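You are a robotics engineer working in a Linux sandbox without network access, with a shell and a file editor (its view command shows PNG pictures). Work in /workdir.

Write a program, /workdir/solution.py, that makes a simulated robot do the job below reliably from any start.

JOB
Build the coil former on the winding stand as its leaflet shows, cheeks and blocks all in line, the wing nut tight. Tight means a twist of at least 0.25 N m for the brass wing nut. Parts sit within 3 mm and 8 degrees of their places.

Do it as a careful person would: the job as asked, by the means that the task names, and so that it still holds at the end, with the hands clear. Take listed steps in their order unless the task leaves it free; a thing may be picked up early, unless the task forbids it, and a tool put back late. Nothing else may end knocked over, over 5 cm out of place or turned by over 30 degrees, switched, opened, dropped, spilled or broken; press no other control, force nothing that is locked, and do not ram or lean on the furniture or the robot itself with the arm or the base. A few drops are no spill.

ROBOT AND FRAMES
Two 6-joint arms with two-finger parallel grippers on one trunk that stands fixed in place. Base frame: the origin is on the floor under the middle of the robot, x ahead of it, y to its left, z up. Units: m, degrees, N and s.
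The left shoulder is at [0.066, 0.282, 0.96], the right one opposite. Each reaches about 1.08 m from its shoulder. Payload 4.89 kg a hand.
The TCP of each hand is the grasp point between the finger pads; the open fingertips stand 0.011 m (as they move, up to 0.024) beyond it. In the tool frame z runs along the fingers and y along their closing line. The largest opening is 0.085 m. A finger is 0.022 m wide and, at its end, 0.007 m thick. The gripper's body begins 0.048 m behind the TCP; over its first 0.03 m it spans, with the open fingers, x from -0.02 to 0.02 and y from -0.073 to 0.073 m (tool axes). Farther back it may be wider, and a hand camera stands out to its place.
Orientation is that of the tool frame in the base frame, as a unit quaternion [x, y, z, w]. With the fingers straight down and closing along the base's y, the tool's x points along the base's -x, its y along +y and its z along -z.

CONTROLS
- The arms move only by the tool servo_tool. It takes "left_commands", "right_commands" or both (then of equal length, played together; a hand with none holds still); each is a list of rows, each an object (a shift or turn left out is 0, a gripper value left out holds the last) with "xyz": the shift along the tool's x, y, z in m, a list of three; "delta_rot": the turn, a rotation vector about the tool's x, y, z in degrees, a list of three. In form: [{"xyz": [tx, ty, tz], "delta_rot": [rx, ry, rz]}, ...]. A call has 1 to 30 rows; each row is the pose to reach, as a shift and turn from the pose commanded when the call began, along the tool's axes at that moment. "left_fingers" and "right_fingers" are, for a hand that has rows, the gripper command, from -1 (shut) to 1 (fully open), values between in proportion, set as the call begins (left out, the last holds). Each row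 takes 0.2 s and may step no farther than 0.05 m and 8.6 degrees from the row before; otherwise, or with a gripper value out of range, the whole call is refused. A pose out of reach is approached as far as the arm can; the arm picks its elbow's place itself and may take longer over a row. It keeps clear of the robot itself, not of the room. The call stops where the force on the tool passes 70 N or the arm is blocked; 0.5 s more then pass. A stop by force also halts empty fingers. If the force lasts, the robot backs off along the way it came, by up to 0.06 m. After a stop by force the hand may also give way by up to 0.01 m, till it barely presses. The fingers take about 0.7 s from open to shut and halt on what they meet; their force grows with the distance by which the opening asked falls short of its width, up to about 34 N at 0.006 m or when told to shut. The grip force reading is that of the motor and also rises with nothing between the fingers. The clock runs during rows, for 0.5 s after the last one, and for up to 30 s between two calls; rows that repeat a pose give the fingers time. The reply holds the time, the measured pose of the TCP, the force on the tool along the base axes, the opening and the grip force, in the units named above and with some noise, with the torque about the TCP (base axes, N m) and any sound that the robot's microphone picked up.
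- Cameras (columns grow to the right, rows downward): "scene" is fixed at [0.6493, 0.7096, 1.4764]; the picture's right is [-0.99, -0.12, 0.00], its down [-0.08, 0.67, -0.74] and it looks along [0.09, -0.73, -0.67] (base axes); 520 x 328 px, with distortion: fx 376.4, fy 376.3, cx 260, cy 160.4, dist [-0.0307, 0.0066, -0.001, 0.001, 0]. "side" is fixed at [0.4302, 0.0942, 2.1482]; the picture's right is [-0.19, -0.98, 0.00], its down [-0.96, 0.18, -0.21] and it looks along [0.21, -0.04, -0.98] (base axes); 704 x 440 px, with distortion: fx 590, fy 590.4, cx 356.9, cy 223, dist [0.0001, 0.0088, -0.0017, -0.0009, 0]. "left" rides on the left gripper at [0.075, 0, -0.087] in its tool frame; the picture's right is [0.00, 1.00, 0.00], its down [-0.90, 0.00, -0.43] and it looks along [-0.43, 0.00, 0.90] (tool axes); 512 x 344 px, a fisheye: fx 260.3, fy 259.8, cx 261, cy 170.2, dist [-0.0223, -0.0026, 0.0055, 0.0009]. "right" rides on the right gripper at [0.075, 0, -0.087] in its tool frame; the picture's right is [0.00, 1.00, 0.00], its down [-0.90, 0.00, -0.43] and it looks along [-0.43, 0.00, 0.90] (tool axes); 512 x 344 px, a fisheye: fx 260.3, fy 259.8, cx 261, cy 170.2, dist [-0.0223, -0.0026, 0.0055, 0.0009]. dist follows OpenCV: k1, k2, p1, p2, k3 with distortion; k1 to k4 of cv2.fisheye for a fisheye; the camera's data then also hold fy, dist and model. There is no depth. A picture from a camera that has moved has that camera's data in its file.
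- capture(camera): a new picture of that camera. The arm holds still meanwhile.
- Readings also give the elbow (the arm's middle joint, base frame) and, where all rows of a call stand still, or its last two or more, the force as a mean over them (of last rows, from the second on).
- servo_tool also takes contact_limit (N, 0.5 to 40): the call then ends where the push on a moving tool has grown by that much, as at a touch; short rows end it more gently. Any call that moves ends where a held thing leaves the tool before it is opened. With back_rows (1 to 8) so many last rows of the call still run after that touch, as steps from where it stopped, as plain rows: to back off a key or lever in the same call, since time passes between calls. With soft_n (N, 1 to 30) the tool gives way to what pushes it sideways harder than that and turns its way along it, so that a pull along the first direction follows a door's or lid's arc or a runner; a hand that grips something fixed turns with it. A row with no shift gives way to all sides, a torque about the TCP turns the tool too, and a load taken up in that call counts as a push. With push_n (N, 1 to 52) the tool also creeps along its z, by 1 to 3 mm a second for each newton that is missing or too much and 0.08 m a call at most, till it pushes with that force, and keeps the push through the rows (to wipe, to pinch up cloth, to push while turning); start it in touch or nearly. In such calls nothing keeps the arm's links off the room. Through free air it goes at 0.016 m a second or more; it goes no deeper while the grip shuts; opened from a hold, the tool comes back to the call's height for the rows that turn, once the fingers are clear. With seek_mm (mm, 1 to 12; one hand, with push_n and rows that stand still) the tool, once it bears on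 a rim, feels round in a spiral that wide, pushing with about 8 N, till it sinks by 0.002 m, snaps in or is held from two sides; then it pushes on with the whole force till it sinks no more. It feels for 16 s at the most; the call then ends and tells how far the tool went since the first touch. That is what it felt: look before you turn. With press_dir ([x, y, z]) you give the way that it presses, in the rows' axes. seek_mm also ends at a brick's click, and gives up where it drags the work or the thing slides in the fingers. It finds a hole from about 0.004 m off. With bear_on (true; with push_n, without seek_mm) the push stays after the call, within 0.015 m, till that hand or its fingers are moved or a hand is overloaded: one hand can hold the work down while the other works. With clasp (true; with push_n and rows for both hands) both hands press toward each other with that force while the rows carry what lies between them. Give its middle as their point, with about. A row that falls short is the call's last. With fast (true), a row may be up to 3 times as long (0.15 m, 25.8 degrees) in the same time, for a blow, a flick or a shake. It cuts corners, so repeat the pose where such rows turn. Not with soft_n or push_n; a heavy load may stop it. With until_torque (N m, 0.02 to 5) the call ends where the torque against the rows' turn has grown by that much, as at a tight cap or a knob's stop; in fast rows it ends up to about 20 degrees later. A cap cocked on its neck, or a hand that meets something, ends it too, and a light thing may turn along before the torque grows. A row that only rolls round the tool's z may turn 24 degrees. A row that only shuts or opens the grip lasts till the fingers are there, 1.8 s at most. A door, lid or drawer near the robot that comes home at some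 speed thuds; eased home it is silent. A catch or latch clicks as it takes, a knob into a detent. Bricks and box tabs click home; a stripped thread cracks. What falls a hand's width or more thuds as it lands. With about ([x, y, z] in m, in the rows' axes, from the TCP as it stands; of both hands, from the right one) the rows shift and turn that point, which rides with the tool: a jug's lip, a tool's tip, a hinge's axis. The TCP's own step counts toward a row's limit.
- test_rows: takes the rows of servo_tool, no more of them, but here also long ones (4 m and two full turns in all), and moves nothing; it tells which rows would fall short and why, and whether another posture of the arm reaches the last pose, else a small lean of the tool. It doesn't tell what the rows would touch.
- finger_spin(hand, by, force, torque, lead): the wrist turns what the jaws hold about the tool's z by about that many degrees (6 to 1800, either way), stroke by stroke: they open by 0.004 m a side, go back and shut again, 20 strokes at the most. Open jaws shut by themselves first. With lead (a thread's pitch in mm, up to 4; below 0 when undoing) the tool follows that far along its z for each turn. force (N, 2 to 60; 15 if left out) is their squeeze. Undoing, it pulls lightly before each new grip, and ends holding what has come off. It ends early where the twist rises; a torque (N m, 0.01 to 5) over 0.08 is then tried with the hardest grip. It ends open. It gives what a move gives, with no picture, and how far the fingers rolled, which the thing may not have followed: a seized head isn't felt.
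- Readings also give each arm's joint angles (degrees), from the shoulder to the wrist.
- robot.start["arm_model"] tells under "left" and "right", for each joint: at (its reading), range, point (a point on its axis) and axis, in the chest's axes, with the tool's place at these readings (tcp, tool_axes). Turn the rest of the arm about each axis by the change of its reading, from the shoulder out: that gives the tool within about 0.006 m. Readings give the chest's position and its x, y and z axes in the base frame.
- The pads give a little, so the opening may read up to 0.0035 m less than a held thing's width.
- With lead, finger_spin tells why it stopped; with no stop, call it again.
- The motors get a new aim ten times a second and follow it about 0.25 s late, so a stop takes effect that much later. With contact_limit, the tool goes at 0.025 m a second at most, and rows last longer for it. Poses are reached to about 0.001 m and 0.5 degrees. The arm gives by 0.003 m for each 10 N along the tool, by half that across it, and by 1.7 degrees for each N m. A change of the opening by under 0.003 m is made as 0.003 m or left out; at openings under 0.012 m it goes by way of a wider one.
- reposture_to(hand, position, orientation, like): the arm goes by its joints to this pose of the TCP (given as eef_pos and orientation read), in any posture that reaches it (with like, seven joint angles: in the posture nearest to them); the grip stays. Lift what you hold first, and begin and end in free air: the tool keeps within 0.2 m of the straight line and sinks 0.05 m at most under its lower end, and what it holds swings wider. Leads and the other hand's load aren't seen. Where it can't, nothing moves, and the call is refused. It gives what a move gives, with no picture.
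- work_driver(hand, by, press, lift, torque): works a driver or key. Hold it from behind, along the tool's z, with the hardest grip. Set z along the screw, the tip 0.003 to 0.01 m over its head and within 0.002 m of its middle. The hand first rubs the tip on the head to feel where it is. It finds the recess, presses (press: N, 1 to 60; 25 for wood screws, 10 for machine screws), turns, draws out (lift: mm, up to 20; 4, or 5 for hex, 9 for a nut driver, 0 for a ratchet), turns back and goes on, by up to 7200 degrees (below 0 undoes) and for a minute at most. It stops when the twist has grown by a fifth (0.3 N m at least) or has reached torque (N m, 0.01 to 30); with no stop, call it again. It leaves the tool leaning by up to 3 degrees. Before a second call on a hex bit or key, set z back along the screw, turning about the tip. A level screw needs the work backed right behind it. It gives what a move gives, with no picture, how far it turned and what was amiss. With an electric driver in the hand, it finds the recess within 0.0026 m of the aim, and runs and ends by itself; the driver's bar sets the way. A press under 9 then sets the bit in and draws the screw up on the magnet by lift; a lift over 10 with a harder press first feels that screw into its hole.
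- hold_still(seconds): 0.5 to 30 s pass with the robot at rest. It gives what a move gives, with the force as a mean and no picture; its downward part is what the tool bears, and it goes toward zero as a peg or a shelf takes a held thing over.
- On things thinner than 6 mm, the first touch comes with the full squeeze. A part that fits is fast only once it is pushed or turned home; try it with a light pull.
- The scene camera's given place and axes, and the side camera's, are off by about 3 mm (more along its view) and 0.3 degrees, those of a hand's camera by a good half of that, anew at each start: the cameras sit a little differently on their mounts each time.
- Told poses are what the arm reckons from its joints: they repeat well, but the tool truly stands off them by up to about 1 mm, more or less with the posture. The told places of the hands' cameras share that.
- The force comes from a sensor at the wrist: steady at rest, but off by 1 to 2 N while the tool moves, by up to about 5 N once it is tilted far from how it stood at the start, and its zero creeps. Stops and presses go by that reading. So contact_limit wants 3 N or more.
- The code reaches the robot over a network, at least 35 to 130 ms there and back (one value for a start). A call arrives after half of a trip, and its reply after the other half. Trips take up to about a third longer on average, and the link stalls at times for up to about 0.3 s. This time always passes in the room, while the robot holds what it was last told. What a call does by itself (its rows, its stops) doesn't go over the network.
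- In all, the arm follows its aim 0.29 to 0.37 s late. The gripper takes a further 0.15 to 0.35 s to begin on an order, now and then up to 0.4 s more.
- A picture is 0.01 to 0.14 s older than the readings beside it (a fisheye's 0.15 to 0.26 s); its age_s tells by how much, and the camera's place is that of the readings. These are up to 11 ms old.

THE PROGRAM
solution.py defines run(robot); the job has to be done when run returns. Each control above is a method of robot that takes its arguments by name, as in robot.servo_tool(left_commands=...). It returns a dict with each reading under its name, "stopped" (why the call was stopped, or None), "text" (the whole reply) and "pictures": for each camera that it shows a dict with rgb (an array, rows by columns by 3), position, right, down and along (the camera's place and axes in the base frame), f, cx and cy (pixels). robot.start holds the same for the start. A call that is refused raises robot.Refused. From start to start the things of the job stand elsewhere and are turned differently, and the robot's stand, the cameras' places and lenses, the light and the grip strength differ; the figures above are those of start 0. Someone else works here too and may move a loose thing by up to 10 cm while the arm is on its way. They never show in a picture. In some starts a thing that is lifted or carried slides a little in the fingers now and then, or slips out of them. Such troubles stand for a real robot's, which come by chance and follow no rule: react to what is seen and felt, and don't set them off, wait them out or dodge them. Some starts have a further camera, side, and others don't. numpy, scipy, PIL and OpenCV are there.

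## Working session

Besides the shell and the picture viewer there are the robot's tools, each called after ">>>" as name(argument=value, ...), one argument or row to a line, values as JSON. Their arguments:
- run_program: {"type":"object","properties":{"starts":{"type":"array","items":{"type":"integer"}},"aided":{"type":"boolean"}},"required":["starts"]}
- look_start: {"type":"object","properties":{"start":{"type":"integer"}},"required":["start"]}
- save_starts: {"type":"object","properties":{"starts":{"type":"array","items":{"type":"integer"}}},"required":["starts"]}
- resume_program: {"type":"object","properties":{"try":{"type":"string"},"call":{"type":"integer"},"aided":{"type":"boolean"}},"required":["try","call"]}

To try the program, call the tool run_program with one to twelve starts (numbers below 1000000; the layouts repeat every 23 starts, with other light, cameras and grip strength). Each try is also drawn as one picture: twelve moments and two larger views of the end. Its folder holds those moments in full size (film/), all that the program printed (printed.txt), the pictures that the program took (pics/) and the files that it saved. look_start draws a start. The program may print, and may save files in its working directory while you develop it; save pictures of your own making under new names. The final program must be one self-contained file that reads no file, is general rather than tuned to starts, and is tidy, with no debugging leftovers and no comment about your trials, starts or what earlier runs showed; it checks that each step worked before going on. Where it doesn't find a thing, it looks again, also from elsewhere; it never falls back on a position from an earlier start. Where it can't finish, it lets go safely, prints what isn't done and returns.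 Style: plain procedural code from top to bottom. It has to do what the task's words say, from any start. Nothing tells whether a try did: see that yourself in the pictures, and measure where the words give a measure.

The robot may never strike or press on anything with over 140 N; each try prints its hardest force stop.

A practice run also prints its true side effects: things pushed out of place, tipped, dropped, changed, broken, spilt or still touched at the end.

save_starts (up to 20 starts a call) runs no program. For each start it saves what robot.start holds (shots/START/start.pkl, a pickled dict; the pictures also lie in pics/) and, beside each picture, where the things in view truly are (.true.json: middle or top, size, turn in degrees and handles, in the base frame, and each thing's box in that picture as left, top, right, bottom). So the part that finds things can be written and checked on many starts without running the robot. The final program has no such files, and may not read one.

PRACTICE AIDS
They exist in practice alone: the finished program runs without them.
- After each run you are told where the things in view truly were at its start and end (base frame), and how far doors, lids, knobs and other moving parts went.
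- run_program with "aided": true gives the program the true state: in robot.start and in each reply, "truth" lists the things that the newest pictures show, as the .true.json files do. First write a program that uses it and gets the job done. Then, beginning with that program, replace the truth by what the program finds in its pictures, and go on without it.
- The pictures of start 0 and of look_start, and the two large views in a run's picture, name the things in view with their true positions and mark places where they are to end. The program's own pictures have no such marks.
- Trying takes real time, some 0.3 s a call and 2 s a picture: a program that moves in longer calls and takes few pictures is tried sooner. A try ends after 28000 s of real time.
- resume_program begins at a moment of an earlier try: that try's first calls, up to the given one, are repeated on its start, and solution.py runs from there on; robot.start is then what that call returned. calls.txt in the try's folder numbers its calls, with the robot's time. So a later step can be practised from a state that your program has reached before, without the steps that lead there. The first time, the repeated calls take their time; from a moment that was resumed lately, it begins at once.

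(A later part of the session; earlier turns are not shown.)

```bash
cd /workdir && cat build.sh tr.sh && wc -l src/*.py && cat src/1_shapes.py src/2_vision.py
```

```text
#!/bin/bash
cd /workdir
if [ "$1" = final ]; then cat src/[0-9]*.py | grep -v '# DEV$' > solution.py; else cat src/[0-9]*.py devtail.py $1 > solution.py; fi
python3 -m py_compile solution.py && wc -l solution.py
#!/bin/bash
grep -v '^best_grip' runs/$1/trace.txt | sed -e 's/(\(left\|right\) hand): the force on the tool changed.*/touch/' -e 's/; the commanded pose.*//' | cut -c1-230
  215 src/1_shapes.py
  265 src/2_vision.py
  265 src/3_arms.py
  179 src/4_search.py
  196 src/5_plan.py
  246 src/6_job.py
   91 src/7_nut.py
   56 src/8_run.py
 1513 total
"""Build the coil former: thread cheeks, blocks and collar onto the arbor, then tighten the wing nut.

Poses are 4 x 4 matrices in the base frame. A thing's origin is the middle of its underside and
its x runs along its length. Lengths are in metres and angles in degrees.
"""
import functools
import itertools

import cv2
import numpy as np
from numpy.linalg import inv, norm
from scipy import ndimage
from scipy.spatial import ConvexHull, distance_matrix
from scipy.spatial.transform import Rotation

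UP = np.array([0.0, 0.0, 1.0])
LEVEL = np.array([1.0, 1.0, 0.0])
BENCH = 0.73                # height of the bench top
BOARD = 0.007               # thickness of the parts board
RIBS = 0.018                # height of the board's ribs
PLATE = 0.0495              # height of the stand's plate, where the stack begins
SHOULDER = 0.107            # height at which the square arbor ends and the stud begins
STUD = 0.130                # height of the stud's end
LEAD_IN = 0.002             # the nut sinks this far onto the stud before its thread takes
PITCH = 0.0015
SPAN = 0.054                # width of the nut across its wings
WING_TIP = 0.0195           # height at which the nut is widest
NUT = 'wing nut'
STACK = ['first large cheek', 'large block', 'second large cheek', 'medium block',
         'medium cheek', 'small block', 'small cheek', 'collar']
PARTS = STACK + [NUT]


# ---------------------------------------------------------------- geometry

def shift(offset):
    pose = np.eye(4)
    pose[:3, 3] = offset
    return pose


def turn(x=0.0, y=0.0, z=0.0):
    """The pose that turns by this rotation vector."""
    pose = np.eye(4)
    pose[:3, :3] = cv2.Rodrigues(np.radians([x, y, z], dtype=float))[0]
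    return pose


def turn_of(pose):
    return Rotation.from_matrix(pose[:3, :3]).as_rotvec(degrees=True)


def about(point, motion):
    """The same motion, made about a point."""
    return shift(point) @ motion @ shift(-np.asarray(point))


def apply(pose, points):
    return np.asarray(points, float) @ pose[:3, :3].T + pose[:3, 3]


def is_near(one, two, distance, angle):
    return norm((one - two)[:3, 3]) < distance and norm(turn_of(inv(one) @ two)) < angle


def unit(vectors):
    return vectors / (norm(vectors, axis=-1, keepdims=True) + 1e-12)


def heading(vector):
    return np.degrees(np.arctan2(vector[1], vector[0]))


def tilt_of(pose):
    return np.degrees(np.arccos(np.clip(pose[2, 2], -1, 1)))


def wrap(angle, period=360):
    return (angle + period / 2) % period - period / 2


def rectangle(length, width):
    return np.array([[1, 1], [-1, 1], [-1, -1], [1, -1]]) * [length / 2, width / 2]


def oval(length, width):
    angle = (np.arange(32) + 0.5) * np.pi / 16
    return np.c_[np.cos(angle) * width + np.sign(np.cos(angle)) * (length - width), np.sin(angle) * width] / 2


def prism(ring, low, high):
    """A convex solid, given by its two rims."""
    return np.array([np.c_[ring, np.full(len(ring), level)] for level in (low, high)])


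def along_ring(ring, spacing):
    """Evenly spaced points round a closed polygon, and its direction at each."""
    sides = np.roll(ring, -1, axis=0) - ring
    ends = np.r_[0, np.cumsum(norm(sides, axis=1))]
    count = max(8, round(ends[-1] / spacing))
    way = (np.arange(count) + 0.5) * ends[-1] / count
    side = np.searchsorted(ends, way) - 1
    return ring[side] + unit(sides[side]) * (way - ends[side])[:, None], unit(sides[side])


# ---------------------------------------------------------------- what the things look like

def make_shape(colour, solids, holes=(), period=180, rests=(np.eye(4),), painted=None):
    """A thing's solids, the ways it can rest, and sample points on its rims and on the seams between them.

    The first `painted` solids have the colour. A turn by `period` leaves the thing the same.
    """
    size = np.ptp(np.vstack([solid.reshape(-1, 3) for solid in solids]), axis=0)
    edges = []
    for number, (low, high) in enumerate(list(solids) + list(holes)):
        rise = high[0] - low[0]
        hole = number >= len(solids)
        for ring, to_other in [(high, -rise), (low, rise)]:
            for point, tangent in zip(*along_ring(ring, max(0.001, size.max() / 60))):
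                outward = unit(np.cross(tangent, rise)) * (-1 if hole else 1)
                edges.append((point, tangent, outward, to_other, number, hole, False))
        if not hole and norm(rise) > 0.009:
            sides = unit(np.cross(np.roll(low, -1, axis=0) - low, rise))
            edges += [(low[at] + rise * share, unit(rise), sides[at], sides[at - 1] * 1e-6, number, False, True)
                      for at in range(len(low)) for share in np.linspace(0.15, 0.85, 5)]
    shape = dict(zip(('point', 'tangent', 'outward', 'to_other', 'solid', 'hole', 'seam'), map(np.array, zip(*edges))))
    return dict(shape, colour=colour, solids=solids, holes=holes, period=period, rests=rests, size=size,
                painted=painted or len(solids), faces=[faces_of(solid) for solid in solids])


def faces_of(solid):
    return np.unique(ConvexHull(solid.reshape(-1, 3)).equations.round(7), axis=0)


def former_part(colour, length, width, height, rests):
    return make_shape(colour, [prism(oval(length, width), 0, height)],
                      [prism(rectangle(0.0126, 0.0126), 0, height)], rests=rests)


def on_side(width, height):
    return shift(UP * width / 2) @ turn(x=90) @ shift(UP * -height / 2)


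def cheek(length, width):
    flat = [shift(UP * level) for level in (RIBS, BOARD, 0)]
    return former_part('red', length, width, 0.005, flat + [shift(UP * BOARD) @ on_side(width, 0.005)])


def block(length, width):
    return former_part('wood', length, width, 0.013, [np.eye(4), on_side(width, 0.013)])


def wing_nut():
    outline = np.array([[8.5, 2.4], [14.8, 3.4], [22.8, 11.6], [26.3, 18.8],
                        [25.2, 24.7], [21.5, 27.7], [14.8, 24.4], [8.3, 12.3]]) / 1000
    wing = apply(turn(x=90), prism(outline, -0.00265, 0.00265))
    on_tips = shift(UP * 0.0092) @ turn(x=118) @ shift(UP * -0.014)
    return make_shape('brass', [prism(oval(0.0225, 0.0225), 0, 0.012), wing, apply(turn(z=180), wing)],
                      [prism(oval(0.0105, 0.0105), 0, 0.012)], period=360,
                      rests=[on_side(0.023, 0.028), on_tips, np.eye(4)])


LEAFLET_FACE = turn(x=60)
SHAPES = {
    'first large cheek': cheek(0.1203, 0.0574),
    'second large cheek': cheek(0.1203, 0.0574),
    'medium cheek': cheek(0.1004, 0.0484),
    'small cheek': cheek(0.0804, 0.0394),
    'large block': block(0.1029, 0.0436),
    'medium block': block(0.0849, 0.0347),
    'small block': block(0.0670, 0.0257),
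    'collar': make_shape('grey', [prism(oval(0.0275, 0.0275), 0, 0.010)],
                         [prism(oval(0.0116, 0.0116), 0, 0.010)], rests=[np.eye(4), on_side(0.0275, 0.010)]),
    NUT: wing_nut(),
    'stand': make_shape('blue', [prism(rectangle(0.126, 0.087), 0, 0.008),
                                 prism(rectangle(0.089, 0.039), PLATE - 0.005, PLATE),
                                 prism(rectangle(0.012, 0.012), PLATE, SHOULDER - 0.003),
                                 prism(oval(0.0088, 0.0088), SHOULDER, STUD)], painted=1),
    'leaflet': make_shape('grey', [apply(LEAFLET_FACE, prism(rectangle(0.42, 0.305) + [0, 0.1525], -1e-4, 0))]),
    'board': make_shape('warm', [prism(rectangle(0.28, 0.2), 0, BOARD)]),
    'spool': make_shape('grey', [prism(oval(0.072, 0.072), 0.063, 0.066)], period=1),
    'blue carton': make_shape('blue', [prism(rectangle(0.044, 0.044), 0, 0.017)], period=90),
    'red carton': make_shape('pink', [prism(rectangle(0.038, 0.038), 0, 0.020)], period=90),
}
STACK_TOP = PLATE + sum(SHAPES[part]['size'][2] for part in STACK)
RIB_SOLIDS = [prism(rectangle(0.059, 0.024) + [x, y], 0, RIBS) for x in (-0.08, 0.08) for y in (-0.055, 0.055)]
MARGINS = {'leaflet': 0.02, 'spool': 0.01, 'blue carton': 0.004, 'red carton': 0.004}
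CAMERA = shift([0.075, 0, -0.087]) @ turn(y=-25.4)


def tip_depth(gap):
    """How far the fingertips stand beyond the TCP: the fingers swing on links."""
    return np.sqrt(0.0575 ** 2 - (gap / 2 - 0.0056) ** 2) - 0.033


def jaw_solids(gap):
    """Pads, finger links and palm in the tool frame."""
    y, z = gap / 2, tip_depth(gap)
    profiles = [(0.022, [(y, z), (y + 0.0075, z), (y + 0.0075, z - 0.038), (y, z - 0.038)]),
                (0.015, [(y + 0.007, z - 0.003), (y + 0.013, z - 0.008), (y + 0.018, z - 0.04), (y + 0.007, z - 0.04)]),
                (0.027, [(y, z - 0.036), (y + 0.018, z - 0.036), (y + 0.036, z - 0.044), (y + 0.03, z - 0.058)]),
                (0.039, [(y + 0.002, z - 0.04), (y + 0.015, z - 0.042), (0.02, -0.08), (0.007, -0.075)]),
                (0.027, [(y + 0.02, z - 0.048), (y + 0.036, z - 0.044), (0.075, -0.07), (0.06, -0.095)]),
                (0.040, [(0, -0.05), (0.025, -0.05), (0.04, -0.095), (0, -0.095)])]
    half = [prism(np.array(ring), -width / 2, width / 2)[..., [2, 0, 1]] for width, ring in profiles]
    return half + [solid * [1, -1, 1] for solid in half]


def wrist_solids():
    """The gripper's housing, its plug box, the hand camera and the wrist in the tool frame."""
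    return [prism(oval(0.08, 0.08), -0.19, -0.085), prism(oval(0.1, 0.1), -0.3, -0.19),
            prism(rectangle(0.022, 0.044) - [0.047, 0], -0.13, -0.083),
            apply(CAMERA, prism(rectangle(0.03, 0.03), -0.028, 0))]


# ---------------------------------------------------------------- pictures

def project(view, points):
    """The pixels at which points show."""
    x, y, z = np.moveaxis(apply(inv(view['pose']), points), -1, 0)
    k = np.r_[view.get('dist', []), np.zeros(5)]
    if view.get('model') == 'fisheye':
        radius = np.hypot(x, y) + 1e-12
        angle = np.arctan2(radius, z)
        scale = angle * np.polyval([k[3], k[2], k[1], k[0], 1], angle ** 2) / radius
        u, v = x * scale, y * scale
    else:
        x, y = x / np.maximum(z, 0.01), y / np.maximum(z, 0.01)
        square = np.minimum(x * x + y * y, 2)
        scale = np.polyval([k[4], k[1], k[0], 1], square)
        u = x * scale + 2 * k[2] * x * y + k[3] * (square + 2 * x * x)
        v = y * scale + 2 * k[3] * x * y + k[2] * (square + 2 * y * y)
    return np.stack([view['f'] * u + view['cx'], view.get('fy', view['f']) * v + view['cy']], axis=-1)


def sample(image, pixels, outside=0):
    pixels = pixels.astype(np.float32)
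    return cv2.remap(image, pixels[..., 0], pixels[..., 1], cv2.INTER_LINEAR, borderValue=outside)


def filled(size, outlines):
    """A mask of the convex hulls of these sets of pixels."""
    mask = np.zeros(size, np.uint8)
    for outline in outlines:
        corners = np.round(np.clip(outline, -5000, 5000).reshape(-1, 2) * 16).astype(np.int32)
        cv2.fillConvexPoly(mask, cv2.convexHull(corners), 1, shift=4)
    return mask > 0


def best_first(scored):
    return sorted(scored, key=lambda item: -item[0])


def ramp(value, low, high):
    return np.clip((value - low) / (high - low), 0, 1)


def colour_maps(rgb, clear):
    """How well each pixel fits each material. The green bench serves as the reference for light and cast.

    Strong light bleaches wood and brass to a pale cream.
    """
    red, green, blue = np.moveaxis(np.log(cv2.GaussianBlur(rgb, (0, 0), 0.8) + 6), -1, 0)
    tones = np.stack([red - green, green - blue, (red + green + blue) / 3])
    greenness = cv2.blur(np.minimum(green - red + 0.04, green - blue - 0.04), (11, 11))
    bench = clear & (greenness > np.percentile(greenness[clear], 96) - 0.035)
    redder, yellower, brighter = tones - np.median(tones[:, bench], axis=1)[:, None, None]
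    warmer = redder + yellower
    bleached = ramp(np.exp(green), 200, 230) * ramp(green - blue, -0.08, 0.1) * ramp(redder + brighter, 0.15, 0.3)
    wood = (ramp(warmer + 0.4 * np.maximum(brighter, 0), 0.15, 0.4) * ramp(yellower, -0.08, 0.02)
            * ramp(redder - yellower, 0.4, 0.25) * ramp(brighter, -0.5, 0.25))
    brass = ramp(warmer + 0.3 * np.maximum(brighter, 0), 0.12, 0.4) * ramp(redder - yellower, 0.4, 0.2)
    return {'red': ramp(redder, 0.35, 0.55) * ramp(redder - yellower, 0.15, 0.35),
            'pink': ramp(redder, 0.15, 0.3) * ramp(redder - yellower, 0.15, 0.3),
            'wood': np.maximum(wood, bleached),
            'brass': np.maximum(brass, bleached),
            'warm': ramp(warmer + 0.3 * np.maximum(brighter, 0), 0.12, 0.3) * ramp(yellower, -0.14, -0.06),
            'grey': ramp(redder - yellower, 0.1, 0.2) * ramp(abs(warmer + 0.04), 0.28, 0.14),
            'blue': ramp(-warmer, 0.25, 0.5)}


def make_view(picture, blockers=(), correction=np.eye(4)):
    """A picture with its camera's pose, the pixels that no blocker covers, and its colour maps."""
    told = shift(picture['position'])
    told[:3, :3] = Rotation.from_matrix(np.array([picture[key] for key in ('right', 'down', 'along')]).T).as_matrix()
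    view = dict(picture, pose=told @ correction, rgb=np.asarray(picture['rgb'], np.float32))
    covered = filled(view['rgb'].shape[:2], [project(view, solid) for solid in blockers])
    if view.get('model') == 'fisheye':
        rows, columns = np.indices(covered.shape)
        covered |= np.hypot(columns - view['cx'], rows - view['cy']) > view['f']
    view['clear'] = ndimage.binary_erosion(~covered, iterations=3)
    view['colours'] = colour_maps(view['rgb'], view['clear'])
    return view


def template(shape, pose, sight, level, cell):
    """What a thing covers of a level plane, seen along `sight`, as a filter: its colour inside, none around."""
    half = int((norm(shape['size'][:2]) / 2 + 0.015) / cell) + 4

    def cover(solids):
        points = [apply(pose, solid) for solid in solids]
        return filled((2 * half + 1,) * 2,
                      [(p - sight * (p[..., 2:] - level) / sight[2])[..., :2] / cell + half for p in points])

    body = cover(shape['solids'][:shape['painted']])
    hole = cover([hole[1] for hole in shape['holes'] if pose[2, 2] > 0.9])
    inside = body & ~hole
    around = ndimage.binary_dilation(body, iterations=3) & ~cover(shape['solids']) | ndimage.binary_erosion(hole)
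    return (inside / max(inside.sum(), 1) - around / max(around.sum(), 1)).astype(np.float32)


def sightings(view, shape, centre, radius, count):
    """The best few places within a radius where a thing's colour has its outline, as (match, pose)."""
    cell = max(np.clip(shape['size'][1] / 18, 0.0015, 0.008), radius / 200)
    level = min(0.01, shape['size'][2] / 2) + shape['solids'][0][..., 2].min()
    steps = np.arange(-radius - shape['size'][0], radius + shape['size'][0], cell)
    x, y = np.meshgrid(centre[0] + steps, centre[1] + steps)
    colour = np.where(view['clear'], view['colours'][shape['colour']], 0.3).astype(np.float32)
    sight = np.array([centre[0], centre[1], BENCH]) - view['pose'][:3, 3]
    found = []
    for rest in shape['rests']:
        height = level + (rest[2, 3] if rest[2, 2] > 0.9 else 0)
        plan = sample(colour, project(view, np.stack([x, y, np.full_like(x, BENCH + height)], axis=-1)), 0.3)
        poses = [turn(z=yaw) @ rest for yaw in range(0, shape['period'], 10)]
        matches = np.array([cv2.filter2D(plan, -1, template(shape, pose, sight, height, cell)) for pose in poses])
        best = matches.max(axis=0) * (np.hypot(x - centre[0], y - centre[1]) < radius)
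        for _ in range(count):
            at = np.unravel_index(best.argmax(), best.shape)
            found.append((best[at], shift([x[at], y[at], BENCH]) @ poses[matches[:, at[0], at[1]].argmax()]))
            best[np.hypot(x - x[at], y - y[at]) < shape['size'][0] / 2 + 0.01] = 0
    return [sighting for sighting in found if sighting[0] > 0.25]


def in_sight(view, points):
    return sample(view['clear'].view(np.uint8), project(view, points)[None])[0] > 0


def hidden(points, eye, faces, margin):
    """Which points a convex solid hides from the eye."""
    near = points @ faces[:, :3].T + faces[:, 3] - margin
    far = faces[:, :3] @ eye + faces[:, 3] - margin
    crossing = near / np.where(abs(near - far) > 1e-12, near - far, 1e-12)
    enters = np.where(near > 0, np.where(far > 0, 2, crossing), 0).max(axis=1)
    leaves = np.where((near <= 0) & (far > 0), crossing, 1).min(axis=1)
    return enters < leaves


def outline_of(view, shape, pose):
    """A thing's edge points in sight, the way along each edge in the picture, and how much each point counts:
    for a fit, and as evidence. As evidence each of its four sides, and its hole, weighs the same however short."""
    eye = apply(inv(pose), view['pose'][:3, 3])
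    sight = unit(eye - shape['point'])
    end_shows = (sight * shape['to_other']).sum(axis=1) < 0
    side_shows = (sight * shape['outward']).sum(axis=1) > 0
    shows = np.where(shape['seam'], end_shows == side_shows, end_shows | side_shows & ~shape['hole'])
    for number, faces in enumerate(shape['faces']):
        others = shows & (shape['solid'] != number)
        shows[others] = ~hidden((shape['point'] + sight * 0.002)[others], eye, faces, 0.0005)
    points = apply(pose, shape['point'][shows])
    pixels = project(view, points)
    along, to_other = (project(view, points + shape[key][shows] @ pose[:3, :3].T * scale) - pixels
                       for key, scale in (('tangent', 1e-4), ('to_other', 1)))
    across = unit(along)[:, ::-1] * [1, -1]
    depth = abs((to_other * across).sum(axis=1))
    counts = np.select([shape['seam'], end_shows], [0.6, 1.0], 0.3)[shows]
    counts *= np.where(side_shows[shows] & (depth > 0.5) & (depth < 3.5), 0.2, 1) * in_sight(view, points)

    outward = across.T * np.sign(((pixels - pixels.mean(axis=0)) * across).sum(axis=1))
    lengthwise = heading(project(view, apply(pose, [0.01, 0, 0])) - project(view, pose[:3, 3]))
    side = np.round((heading(outward) - lengthwise) / 90).astype(int) % 4
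    side = np.where(shape['hole'][shows], 4 + side % 2, side)
    return points, unit(along), counts, counts / (np.bincount(side, counts)[side] + 1)


def find_edges(view, shape, pose, reach):
    """For each point of an outline: the point, the edge found within `reach` pixels of it, the way across that
    edge, how distinct the edge is, and how much the point counts for a fit and as evidence."""
    points, along, counts, worth = outline_of(view, shape, pose)
    pixels, across = project(view, points), along[:, ::-1] * [1, -1]
    steps = np.arange(-reach - 1.5, reach + 1.6, 0.5)
    line = pixels[:, None] + across[:, None] * steps[:, None]
    profile = np.mean([sample(view['rgb'], line + along[:, None] * side) for side in (-1.5, -0.5, 0.5, 1.5)], axis=0)
    slope = 2 * norm(ndimage.gaussian_filter1d(profile, 1.2, axis=1, order=1, mode='nearest'), axis=2)
    before, middle, after = slope[:, :-2], slope[:, 1:-1], slope[:, 2:]
    peaks = middle * ((middle >= before) & (middle > after) & (abs(steps[1:-1]) <= reach))
    at = np.arange(len(points)), (peaks * np.exp(-(steps[1:-1] / reach) ** 2)).argmax(axis=1)
    fine = (before[at] - after[at]) / np.minimum(before[at] - 2 * middle[at] + after[at], -1e-6)
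    offset = steps[at[1] + 1] + np.clip(fine, -1, 1) / 4
    distinct = ramp(peaks[at] / (profile.mean(axis=(1, 2)) + 30), 0.02, 0.08)
    return points, pixels + across * offset[:, None], across, distinct, counts, worth


def fit(views, shape, pose, spread, axes=np.eye(3), lens_spread=(1e-7,) * 6, reaches=(6, 4, 3, 2, 1.5)):
    """Move a thing till its rims lie on the pictures' edges.

    `spread` tells how far it may be off along and about `axes`; `lens_spread` tells the same of the
    camera on its mount. Returns the share of the rims that was seen, the pose, and the camera's correction.
    """
    stiffness = np.r_[spread, lens_spread] ** -2.0
    pivot = apply(pose, UP * min(shape['size'][2] / 2, 0.02))
    change = np.zeros(12)

    def current():
        motion = shift(axes @ change[:3]) @ about(pivot, turn(*axes @ change[3:6]))
        correction = shift(change[6:9]) @ turn(*change[9:])
        return motion @ pose, correction, [dict(view, pose=view['pose'] @ correction) for view in views]

    for reach in reaches:
        found_at, _, cameras = current()
        edges = [find_edges(view, shape, found_at, reach) for view in cameras]
        for _ in range(3):
            moved, _, cameras = current()
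            normal, pull, seen, expected = np.diag(stiffness), stiffness * change, 0.0, 0.0
            for view, (points, pixels, across, distinct, counts, worth) in zip(cameras, edges):
                points = apply(moved @ inv(found_at), points)
                misses = ((project(view, points + np.eye(4)[:, None, 1:] * 1e-5) - pixels) * across).sum(axis=2)
                miss, slope = misses[0], (misses[1:] - misses[0]).T / 1e-5
                lens, eye = view['pose'][:3, :3], view['pose'][:3, 3]
                rows = np.c_[slope @ axes, np.radians(np.cross(points - pivot, slope)) @ axes,
                             -slope @ lens, -np.radians(np.cross(points - eye, slope)) @ lens]
                weight = counts * distinct / (1 + (2.5 * miss / reach) ** 2) ** 2
                normal = normal + rows.T @ (rows * weight[:, None])
                pull = pull + rows.T @ (weight * miss)
                seen += (worth * distinct * ramp(abs(miss), 1.3, 0.6)).sum()
                expected += worth.sum()
            change -= np.linalg.solve(normal, pull)
    return seen / max(expected, 3.5), *current()[:2]


def colour_share(view, shape, pose, scale=0.8):
    """How much of a thing at this pose has its colour; with a scale over 1, how much of what is round it."""
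    points = np.vstack([scale * solid.reshape(-1, 3) + (1 - scale) * solid.mean(axis=(0, 1))
                        for solid in shape['solids']])
    return sample(view['colours'][shape['colour']], project(view, apply(pose, points))[None]).mean()


RESTING = (0.02, 0.02, 0.0001, 0.1, 0.1, 20)
LOOSE = (0.02, 0.02, 0.01, 12, 12, 20)


def apart(found):
    """Of finds that lie together, only the best."""
    found = best_first(found)
    return [(score, pose) for rank, (score, pose) in enumerate(found)
            if all(norm((pose - better)[:2, 3]) > 0.025 for _, better in found[:rank])]


def recognise(view, shape, centre, radius):
    """The few places within a radius where a thing most likely rests, as (score, pose).

    Its first way of resting is the likeliest.
    """
    results = []
    for _, rough in apart(sightings(view, shape, centre, radius, 5))[:7]:
        for match, guess in sightings(view, shape, rough[:3, 3], 0.03, 1):
            seen, pose, _ = fit([view], shape, guess, RESTING)
            usual = abs(tilt_of(pose) - tilt_of(shape['rests'][0])) < 10
            results.append((seen ** 2 * ramp(match, 0.15, 0.5) * (1 if usual else 0.8), pose))
    return apart(results)


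def find_leaflet(views, stand):
    """The leaflet is a white sheet that leans back and faces the stand, with bench round its foot."""
    inside = [(x, y, 0) for x in (-0.2, -0.1, 0, 0.1, 0.2) for y in (0.01, 0.05, 0.1, 0.28)]
    below = [(x, -0.012, 0) for x in (-0.18, -0.09, 0, 0.09, 0.18)]
    beside = [(x, y, 0) for x in (-0.228, 0.228) for y in (0.01, 0.04, 0.07, 0.1)]
    probes = apply(LEAFLET_FACE, inside + below + beside)
    weights = np.r_[np.full(len(inside), 0.06), np.full(len(below + beside), -0.1)]
    places = np.array(list(itertools.product(np.arange(-0.3, 0.3, 0.02), np.arange(0.08, 0.36, 0.012), [0])))
    found = []
    for yaw in range(0, 360, 4):
        facing = shift(stand[:3, 3]) @ turn(z=yaw)
        points = apply(facing, places[:, None] + probes)
        match = sum(sample((view['colours']['grey'] - 0.5) * view['clear'], project(view, points)) @ weights
                    for view in views)
        found.append((match.max(), facing @ shift(places[match.argmax()])))
    fits = [fit(views, SHAPES['leaflet'], pose, RESTING, reaches=(8, 6, 4, 3)) for _, pose in best_first(found)[:20]]
    return best_first(fits)[0][1]
```

```bash
cd /workdir && cat src/6_job.py src/7_nut.py src/8_run.py
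```

```text
# ---------------------------------------------------------------- handling the parts

def feel_to(job, hand, goal, stride=0.002, beyond=0.0, limit=4):
    """Move slowly to a goal and so far below it, and stop at a touch. Returns how far above the goal that was."""
    go_straight(job, hand, shift(UP * -beyond) @ goal, stride, contact_limit=limit)
    return (tool_of(job, hand) - goal)[2, 3]


def pinch_along(job, hand, tool, way):
    """Take a part as it comes, and set it down a little farther on."""
    gap = gap_of(job, hand)
    if feel_to(job, hand, tool) < 0.004:
        set_gap(job, hand, 0)
        raise_by(job, hand, 0.015, 0.005)
        go_straight(job, hand, shift(way) @ tool_of(job, hand), 0.004, contact_limit=4)
        feel_to(job, hand, tool_of(job, hand), beyond=0.017)
        set_gap(job, hand, gap)


def push_over(job, hand, tool, way):
    if feel_to(job, hand, tool) < 0.002:
        go_straight(job, hand, shift(way) @ tool, 0.004, contact_limit=4)


def press_along(job, hand, tool, way, sink):
    if feel_to(job, hand, tool, 0.0012, sink) < 0.004 and job['readings']['stopped']:
        go_straight(job, hand, shift(way) @ tool_of(job, hand), 0.004,
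                    push_n=6, press_dir=(-tool[2, :3]).tolist(), contact_limit=20)


def drag(job, name, plan):
    """Slide a part that no grip can take to a better place, or push it over if it is on edge; then find it anew."""
    hand, tool, gap, way = plan
    before, hulls = job['places'][name], neighbours(job, name)
    lookouts = [(shift(UP * height) @ tool, opening) for opening in (WIDEST, gap) for height in (0.04, 0.08, 0.12)]
    travel(job, hand, *min(lookouts, key=lambda lookout: strain(hulls, hand, *lookout) > 2))
    if lies_still(job, hand, name) and norm((job['places'][name] - before)[:2, 3]) < 0.01:
        tool = shift((job['places'][name] - before)[:3, 3]) @ tool
        set_gap(job, hand, gap)
        go_straight(job, hand, shift(UP * 0.025) @ tool)
        if gap:
            pinch_along(job, hand, tool, way)
        elif on_edge(name, before):
            push_over(job, hand, tool, way)
        else:
            press_along(job, hand, tool, way, np.ptp(corners_of(name, before)[:, 2]) + 0.004)
        job['places'][name] = shift((tool_of(job, hand) - tool)[:3, 3] * LEVEL) @ job['places'][name]
        raise_by(job, hand, 0.04, 0.01)
    relocate(job, name, job['places'][name])


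def approach(job, name, plan):
    """Bring a hand over a part, and see that it lies there still. Returns the corrected plan, or None."""
    for _ in range(3):
        hand, tool, gap = plan
        travel(job, hand, shift(UP * 0.035) @ tool, gap)
        if not lies_still(job, hand, name):
            relocate(job, name, job['places'][name])
            break
        plan = best_grip(job, name)
        if plan is None or plan[0] == hand and is_near(tool, plan[1], 0.012, 12):
            return plan
    return None


def holds(job, hand):
    """Whether the fingers squeeze something as wide as the part that they should hold."""
    return abs(gap_of(job, hand) - grip_width(job['held'][0])) < 0.0045 and reading(job, hand, 'grip_force') > 5


def pick(job, name, plan):
    """Take a part. Returns the hand that has lifted it, or None."""
    plan = approach(job, name, plan)
    if plan is None:
        return None
    hand, tool, gap = plan
    go_straight(job, hand, shift(UP * 0.025) @ tool, gap=gap)
    if feel_to(job, hand, tool, 0.003) < 0.004:
        job['held'] = name, inv(tool_of(job, hand)) @ job['places'][name]
        set_gap(job, hand, 0)
        if holds(job, hand):
            job['places'].pop(name)
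            raise_by(job, hand, 0.03, 0.008)
            return hand
        job['held'] = None
        set_gap(job, hand, gap)
    raise_by(job, hand, 0.04, 0.01)
    return None


def inspect_grip(job, hand):
    """See how the held part sits in the fingers: as high as it was taken, unless it has slid. False if unclear."""
    name, held = job['held']
    view, tool = look(job, hand), tool_of(job, hand)
    seen, pose, _ = fit([view], SHAPES[name], tool @ held, (0.003, 0.003, 0.00005, 0.5, 0.5, 2))
    first = seen  # DEV
    if seen < (0.62 if name == NUT else 0.75):
        pad = UP * (tip_depth(grip_width(name)) - 0.006)
        guesses = [tool @ shift([x, 0, z]) @ about(pad, turn(y=angle)) @ held
                   for x, z, angle in itertools.product((0, 0.007, -0.007), (0, 0.005), range(-60, 61, 15))]
        fits = [fit([view], SHAPES[name], guess, (0.005, 0.001, 0.003, 1, 5, 2), tool[:3, :3],
                    reaches=(12, 8, 6, 4, 3, 2, 1.5))[:2] for guess in guesses]
        seen, pose = best_first(fits + [(seen + 0.08, pose)])[0]
    job['held'] = name, inv(tool) @ pose
    say(f'  {name} {hand} lean {np.degrees(np.arcsin(-tool[2, 0])):.0f}: seen {first:.2f} {seen:.2f} change', (job['held'][1] - held)[:3, 3] * 1000, turn_of(job['held'][1] @ inv(held)), 'y', job['held'][1][1:2, 3] * 1000)  # DEV
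    return seen > 0.55


def let_go(job, hand):
    """Open the fingers and lift them clear of the part."""
    name, held = job['held']
    job['places'][name], job['held'] = tool_of(job, hand) @ held, None
    set_gap(job, hand, gap_of(job, hand) + 0.014)
    raise_by(job, hand, (over_stud(job, job['places'][name]) - job['places'][name])[2, 3] + 0.02, 0.012)


def lower_onto_seat(job, hand, seat, may_seek):
    """Slide the held part down the arbor, giving way to its chamfers. True once it lies on its seat."""
    held = job['held'][1]
    goal, hover = seat @ inv(held), over_stud(job, seat) @ inv(held)
    go_straight(job, hand, hover, 0.006)
    free, short = reading(job, hand, 'force'), [np.inf, np.inf]
    while len(short) < 10 and holds(job, hand):
        short.append(feel_to(job, hand, goal, 0.0012, 0.004, 7))
        say('    stop', (tool_of(job, hand) - seat @ inv(held))[:3, 3] * 1000, reading(job, hand, 'force') - free, bool(job['readings']['stopped']))  # DEV
        if short[-1] < 0.0025 and holds(job, hand):
            return True
        if short[-1] > short[-3] - 0.0005:
            if not may_seek:
                break
            may_seek = False
            follow(job, hand, [tool_of(job, hand)] * 3, push_n=8, seek_mm=4, press_dir=(-goal[2, :3]).tolist())
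            goal = shift((tool_of(job, hand) - goal)[:3, 3] * LEVEL) @ goal
        aside = (tool_of(job, hand) - goal)[:3, 3] + 0.0002 * (reading(job, hand, 'force') - free)
        goal = shift(np.clip(aside, -0.001, 0.001) * LEVEL) @ goal
        go_straight(job, hand, shift(UP * ((tool_of(job, hand) - goal)[2, 3] + 0.0005)) @ goal)
    raise_by(job, hand, (hover - tool_of(job, hand))[2, 3] + 0.004, 0.004)
    return False


def lower_onto_stud(job, hand, seat):
    """Lower the nut till it touches the stud. That fixes its height, so a picture tells whether it is centred."""
    held = job['held'][1]
    go_straight(job, hand, over_stud(job, seat) @ inv(held), 0.006)
    short = feel_to(job, hand, seat @ inv(held), 0.001, 0.006)
    if job['readings']['stopped'] and holds(job, hand):
        view, tool = look(job, hand), tool_of(job, hand)
        seen, pose, _ = fit([view], SHAPES[NUT], shift(UP * -short) @ tool @ held, (0.003, 0.003, 0.0001, 2, 2, 2))
        job['held'] = NUT, inv(tool) @ pose
        print(f'  touch short {short * 1000:.1f} seen {seen:.2f}', (pose - seat)[:3, 3] * 1000, round(tilt_of(pose), 1))  # DEV
        if seen > 0.5 and is_near(pose, seat, 0.0012, 8):
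            return True
    raise_by(job, hand, 0.015, 0.004)
    return False


def put_down(job, hand):
    """Lay what is still held on a free spot of the bench, turned for a good grip if the hand can do that."""
    name, held = job['held']
    now = tool_of(job, hand) @ held
    if set_gap(job, hand, 0) > 0.002:
        goal = best_goal(job, obstacles(job), hand, name, held, stopovers(job, hand, name, now))[1]
        if goal is None:
            goal = shift(free_spots(job, name, now)[0] - np.r_[now[:2, 3], foot_of(name, now)]) @ now
        travel(job, hand, shift(UP * 0.05) @ goal @ inv(held))
        if not job['readings']['stopped']:
            feel_to(job, hand, goal @ inv(held), beyond=0.004)
            let_go(job, hand)
    job['held'] = None


def see_on_stand(job, hand, name):
    """Look from two sides whether a part is threaded on the stand. Returns its height there, or None."""
    stand, shape = job['stands'][hand], SHAPES[name]
    lowest, highest, enough = (inv(stand) @ seat_of(job, hand, name))[2, 3], SHOULDER, 0.6
    if name == NUT:
        lowest, highest, enough = STACK_TOP, STUD, 0.52
    views = list(filter(None, [look_at(job, apply(stand, UP * STUD), 0.13, [hand], yaw) for yaw in (45, -45)]))
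    fits = [fit(views, shape, stand @ shift(UP * height) @ turn(z=angle), (0.001, 0.001, 0.003, 0.3, 0.3, 10))[:2]
            for height in np.linspace(lowest, highest, 3) for angle in range(0, 180, 15)]
    for seen, pose in best_first(fits):
        height = (inv(stand) @ pose)[2, 3]
        if seen > 0.45: print(f'  on stand {name} {seen:.2f}', brief(inv(stand) @ pose))  # DEV
        if seen > enough and height > lowest - 0.003 and colour_share(views[0], shape, pose) > 0.3:
            job['places'][name] = pose
            return height
    return None


def deliver(job, hand):
    """Thread the held part onto the stand. False where it was lost, or had to be laid down for another grip."""
    name, missed = job['held'][0], False
    for _ in range(5):
        held = job['held'][1]
        seat = best_goal(job, obstacles(job, job['mounted']), hand, name, held, seats(job, hand, name))[1]
        if seat is None or not holds(job, hand):
            break
        travel(job, hand, shift(UP * 0.02) @ over_stud(job, seat) @ inv(held))
        if not holds(job, hand) or not inspect_grip(job, hand):
            break
        if is_near(held, job['held'][1], 0.005, 5):
            if lower_onto_stud(job, hand, seat) if name == NUT else lower_onto_seat(job, hand, seat, missed):
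                let_go(job, hand)
                return True
            missed = True
    put_down(job, hand)
    return False


def find_fallen(job, hand, name):
    """Look for a part that has left the fingers. True if it has fallen onto its seat."""
    near, seat = shift(tool_of(job, hand)[:3, 3]), seat_of(job, hand, name)
    if norm((near - seat)[:2, 3]) < 0.05 and see_on_stand(job, hand, name) is not None:
        return any(is_near(job['places'][name], pose, 0.002, 10) for _, pose in seats(job, hand, name))
    relocate(job, name, near)
    return False


def mount(job, name):
    """Bring a part to its seat on the stand. One that cannot well be taken is first slid to a better place."""
    misses, slides = 0, []
    for _ in range(20):
        if name not in job['places']:
            survey(job)
        if name not in job['places']:
            raise RuntimeError(f'the {name} is nowhere to be seen')
        grip = best_grip(job, name)
        awkward = grip is None or misses >= 3 or len(slides) < 3 and is_under_stack(job, name)
        slide = best_drag(job, name, slides) if awkward else None
        if slide:
            drag(job, name, slide)
            misses, slides = 0, slides + [slide]
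        elif grip:
            hand = pick(job, name, grip)
            misses = 0 if hand else misses + 1
            if hand and (deliver(job, hand) or name not in job['places'] and find_fallen(job, hand, name)):
                job['mounted'].append(name)
                return
        elif misses < 3:
            relocate(job, name, job['places'][name])
            misses += 1
        else:
            raise RuntimeError(f'no hand can get at the {name}')
    raise RuntimeError(f'the {name} would not go onto the stand')


# ---------------------------------------------------------------- the wing nut

FORK = 0.029                # opening at which the fingers drive the wings without clamping the boss
SLACK = 42                  # the wings trail the fingers by this angle
CLEAR = 0.068               # opening at which the fingers pass the wings
STROKE_END = 115            # roll of the wrist at the end of a stroke
TIGHT = 0.45                # twist in N m that the nut is given, well over the 0.25 asked


def fork_pose(job, hand, height):
    """The pose that straddles a nut at this height on the stand; it leans no more than the reach demands."""
    wings = apply(job['stands'][hand], UP * (height + 0.016))
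    upright = shift(wings + UP * (tip_depth(FORK) - 0.01)) @ DOWN
    poses = [about(wings, leaning(hand, wings, lean)) @ upright for lean in range(20)]
    return next((pose for pose in poses if posture(hand, pose)[0] > 0.006), poses[-1])


def fork_cost(job, hand):
    """How awkward it is for a hand to turn the nut."""
    fork, hulls = fork_pose(job, hand, STUD), obstacles(job, ['stand'] + PARTS)
    strains = [strain(hulls, hand, rolled(hand, fork, roll), CLEAR) for roll in range(-160, 130, 40)]
    return 180 - tilt_of(fork) + max(strains)


def rolled(hand, tool, roll):
    return tool @ turn(z=roll - posture(hand, tool)[1])


def roll_to(job, hand, fork, roll, stride, **options):
    """Roll the wrist. The first row also sets the pose right, so it is short; a torque stop needs it to turn."""
    first = posture(hand, tool_of(job, hand))[1]
    first += np.clip(roll - first, -4, 4)
    rolls = np.linspace(first, roll, 2 + int(abs(roll - first) / stride))
    return follow(job, hand, [rolled(hand, fork, angle) for angle in rolls], **options)


def twist_home(job, hand, fork, idle):
    """Turn on by single degrees till the wrist feels the full twist. False if the nut still runs freely."""
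    for step in range(25):
        twist = reading(job, hand, 'ft_torque')[2] - idle
        if twist > TIGHT:
            print('  twist', round(twist, 2), step)  # DEV
            return True
        if step > 8 and twist < 0.1:
            break
        follow(job, hand, [rolled(hand, fork, posture(hand, tool_of(job, hand))[1] + 1.2)] * 3)
    return False


def run_down(job, hand, height):
    """Screw the nut down by half turns, slowly where it nears the collar. True once it bears the full twist."""
    fork = fork_pose(job, hand, height)
    wings = posture(hand, fork)[1] + heading((inv(fork) @ job['places'][NUT])[:, 0])
    wings = wrap(wings + 70, 180) - 70
    travel(job, hand, shift(UP * 0.03) @ rolled(hand, fork, wings), CLEAR)
    tight, astride = False, feel_to(job, hand, rolled(hand, fork, wings), 0.003) < 0.003
    while astride and not tight and height > STACK_TOP - 0.003:
        fork, idle = fork_pose(job, hand, max(height, STACK_TOP)), reading(job, hand, 'ft_torque')[2]
        set_gap(job, hand, FORK)
        if not roll_to(job, hand, fork, STROKE_END, 20 if height > STACK_TOP + 0.003 else 2.5, until_torque=0.3):
            tight = twist_home(job, hand, fork, idle)
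        reached = posture(hand, tool_of(job, hand))[1]
        roll_to(job, hand, fork, reached - 10, 20)
        set_gap(job, hand, CLEAR)
        if tight or reached < STROKE_END - 30:
            break
        height -= PITCH * (reached - SLACK - wings) / 360
        wings = reached - SLACK - 180
        roll_to(job, hand, fork, wings, 20)
    raise_by(job, hand, 0.04, 0.012)
    return tight


def fasten_nut(job):
    """Set the nut on the stud and screw it down till it is both tight and seen to sit on the collar."""
    hand = min(job['stands'], key=lambda hand: fork_cost(job, hand))
    tight = False
    for _ in range(7):
        if NUT not in job['mounted']:
            mount(job, NUT)
        height = see_on_stand(job, hand, NUT)
        if height is None:
            job['mounted'].remove(NUT)
            job['places'].pop(NUT)
        elif tight and height < STACK_TOP + 0.004:
            return
        else:
            tight = run_down(job, hand, min(height, STUD - LEAD_IN))
    raise RuntimeError('the wing nut does not come down tight on the collar')


# ---------------------------------------------------------------- the job

def take_back_cheek_first(job):
    """The two large cheeks are alike; the one that lies farther back on the board goes on first."""
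    places = job['places']
    names = [name for name in STACK if 'large cheek' in name and name in places]
    poses = sorted((places[name] for name in names), key=lambda pose: -(inv(places['leaflet']) @ pose)[1, 3])
    places.update(zip(names, poses))


def build(job):
    find_stand(job)
    for hand in SIDES:
        measure_stand(job, hand)
    if not job['stands']:
        raise RuntimeError('neither hand gets a clear view of the stand')
    survey(job)
    take_back_cheek_first(job)
    job['bench'] = [corners_of(name, pose) for name, pose in job['places'].items() if name not in MARGINS]
    for name in STACK:
        mount(job, name)
    fasten_nut(job)


def withdraw(job):
    """Lay down what is still held, straight below the hand if it gets nowhere else, and take that hand away."""
    hand = job['working']
    if job['held']:
        try:
            put_down(job, hand)
        except (RuntimeError, job['robot'].Refused):
            feel_to(job, hand, tool_of(job, hand), 0.004, tool_of(job, hand)[2, 3] - BENCH)
            let_go(job, hand)
    if hand:
        park(job, hand)


def run(robot):
    job = {'robot': robot, 'readings': dict(robot.start),
           'places': {},        # where each thing is, by its name
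           'bench': [],         # points that are known to lie on the bench
           'stands': {},        # the stand as each arm sees it
           'lenses': {hand: np.eye(4) for hand in SIDES},
           'working': None,     # the hand that is not parked
           'held': None,        # the name of the part in that hand, and its pose in the tool frame
           'mounted': []}
    try:
        build(job)
        print('The coil former is built and its wing nut is tight.')
    except (RuntimeError, robot.Refused) as trouble:
        left = [f'mounting the {name}' for name in PARTS if name not in job['mounted']]
        print(f"Stopped: {trouble}. Not done: {', '.join(left + ['tightening the wing nut'])}.")
    try:
        withdraw(job)
    except (RuntimeError, robot.Refused) as trouble:
        print(f'The hand could not be taken clear: {trouble}.')
```

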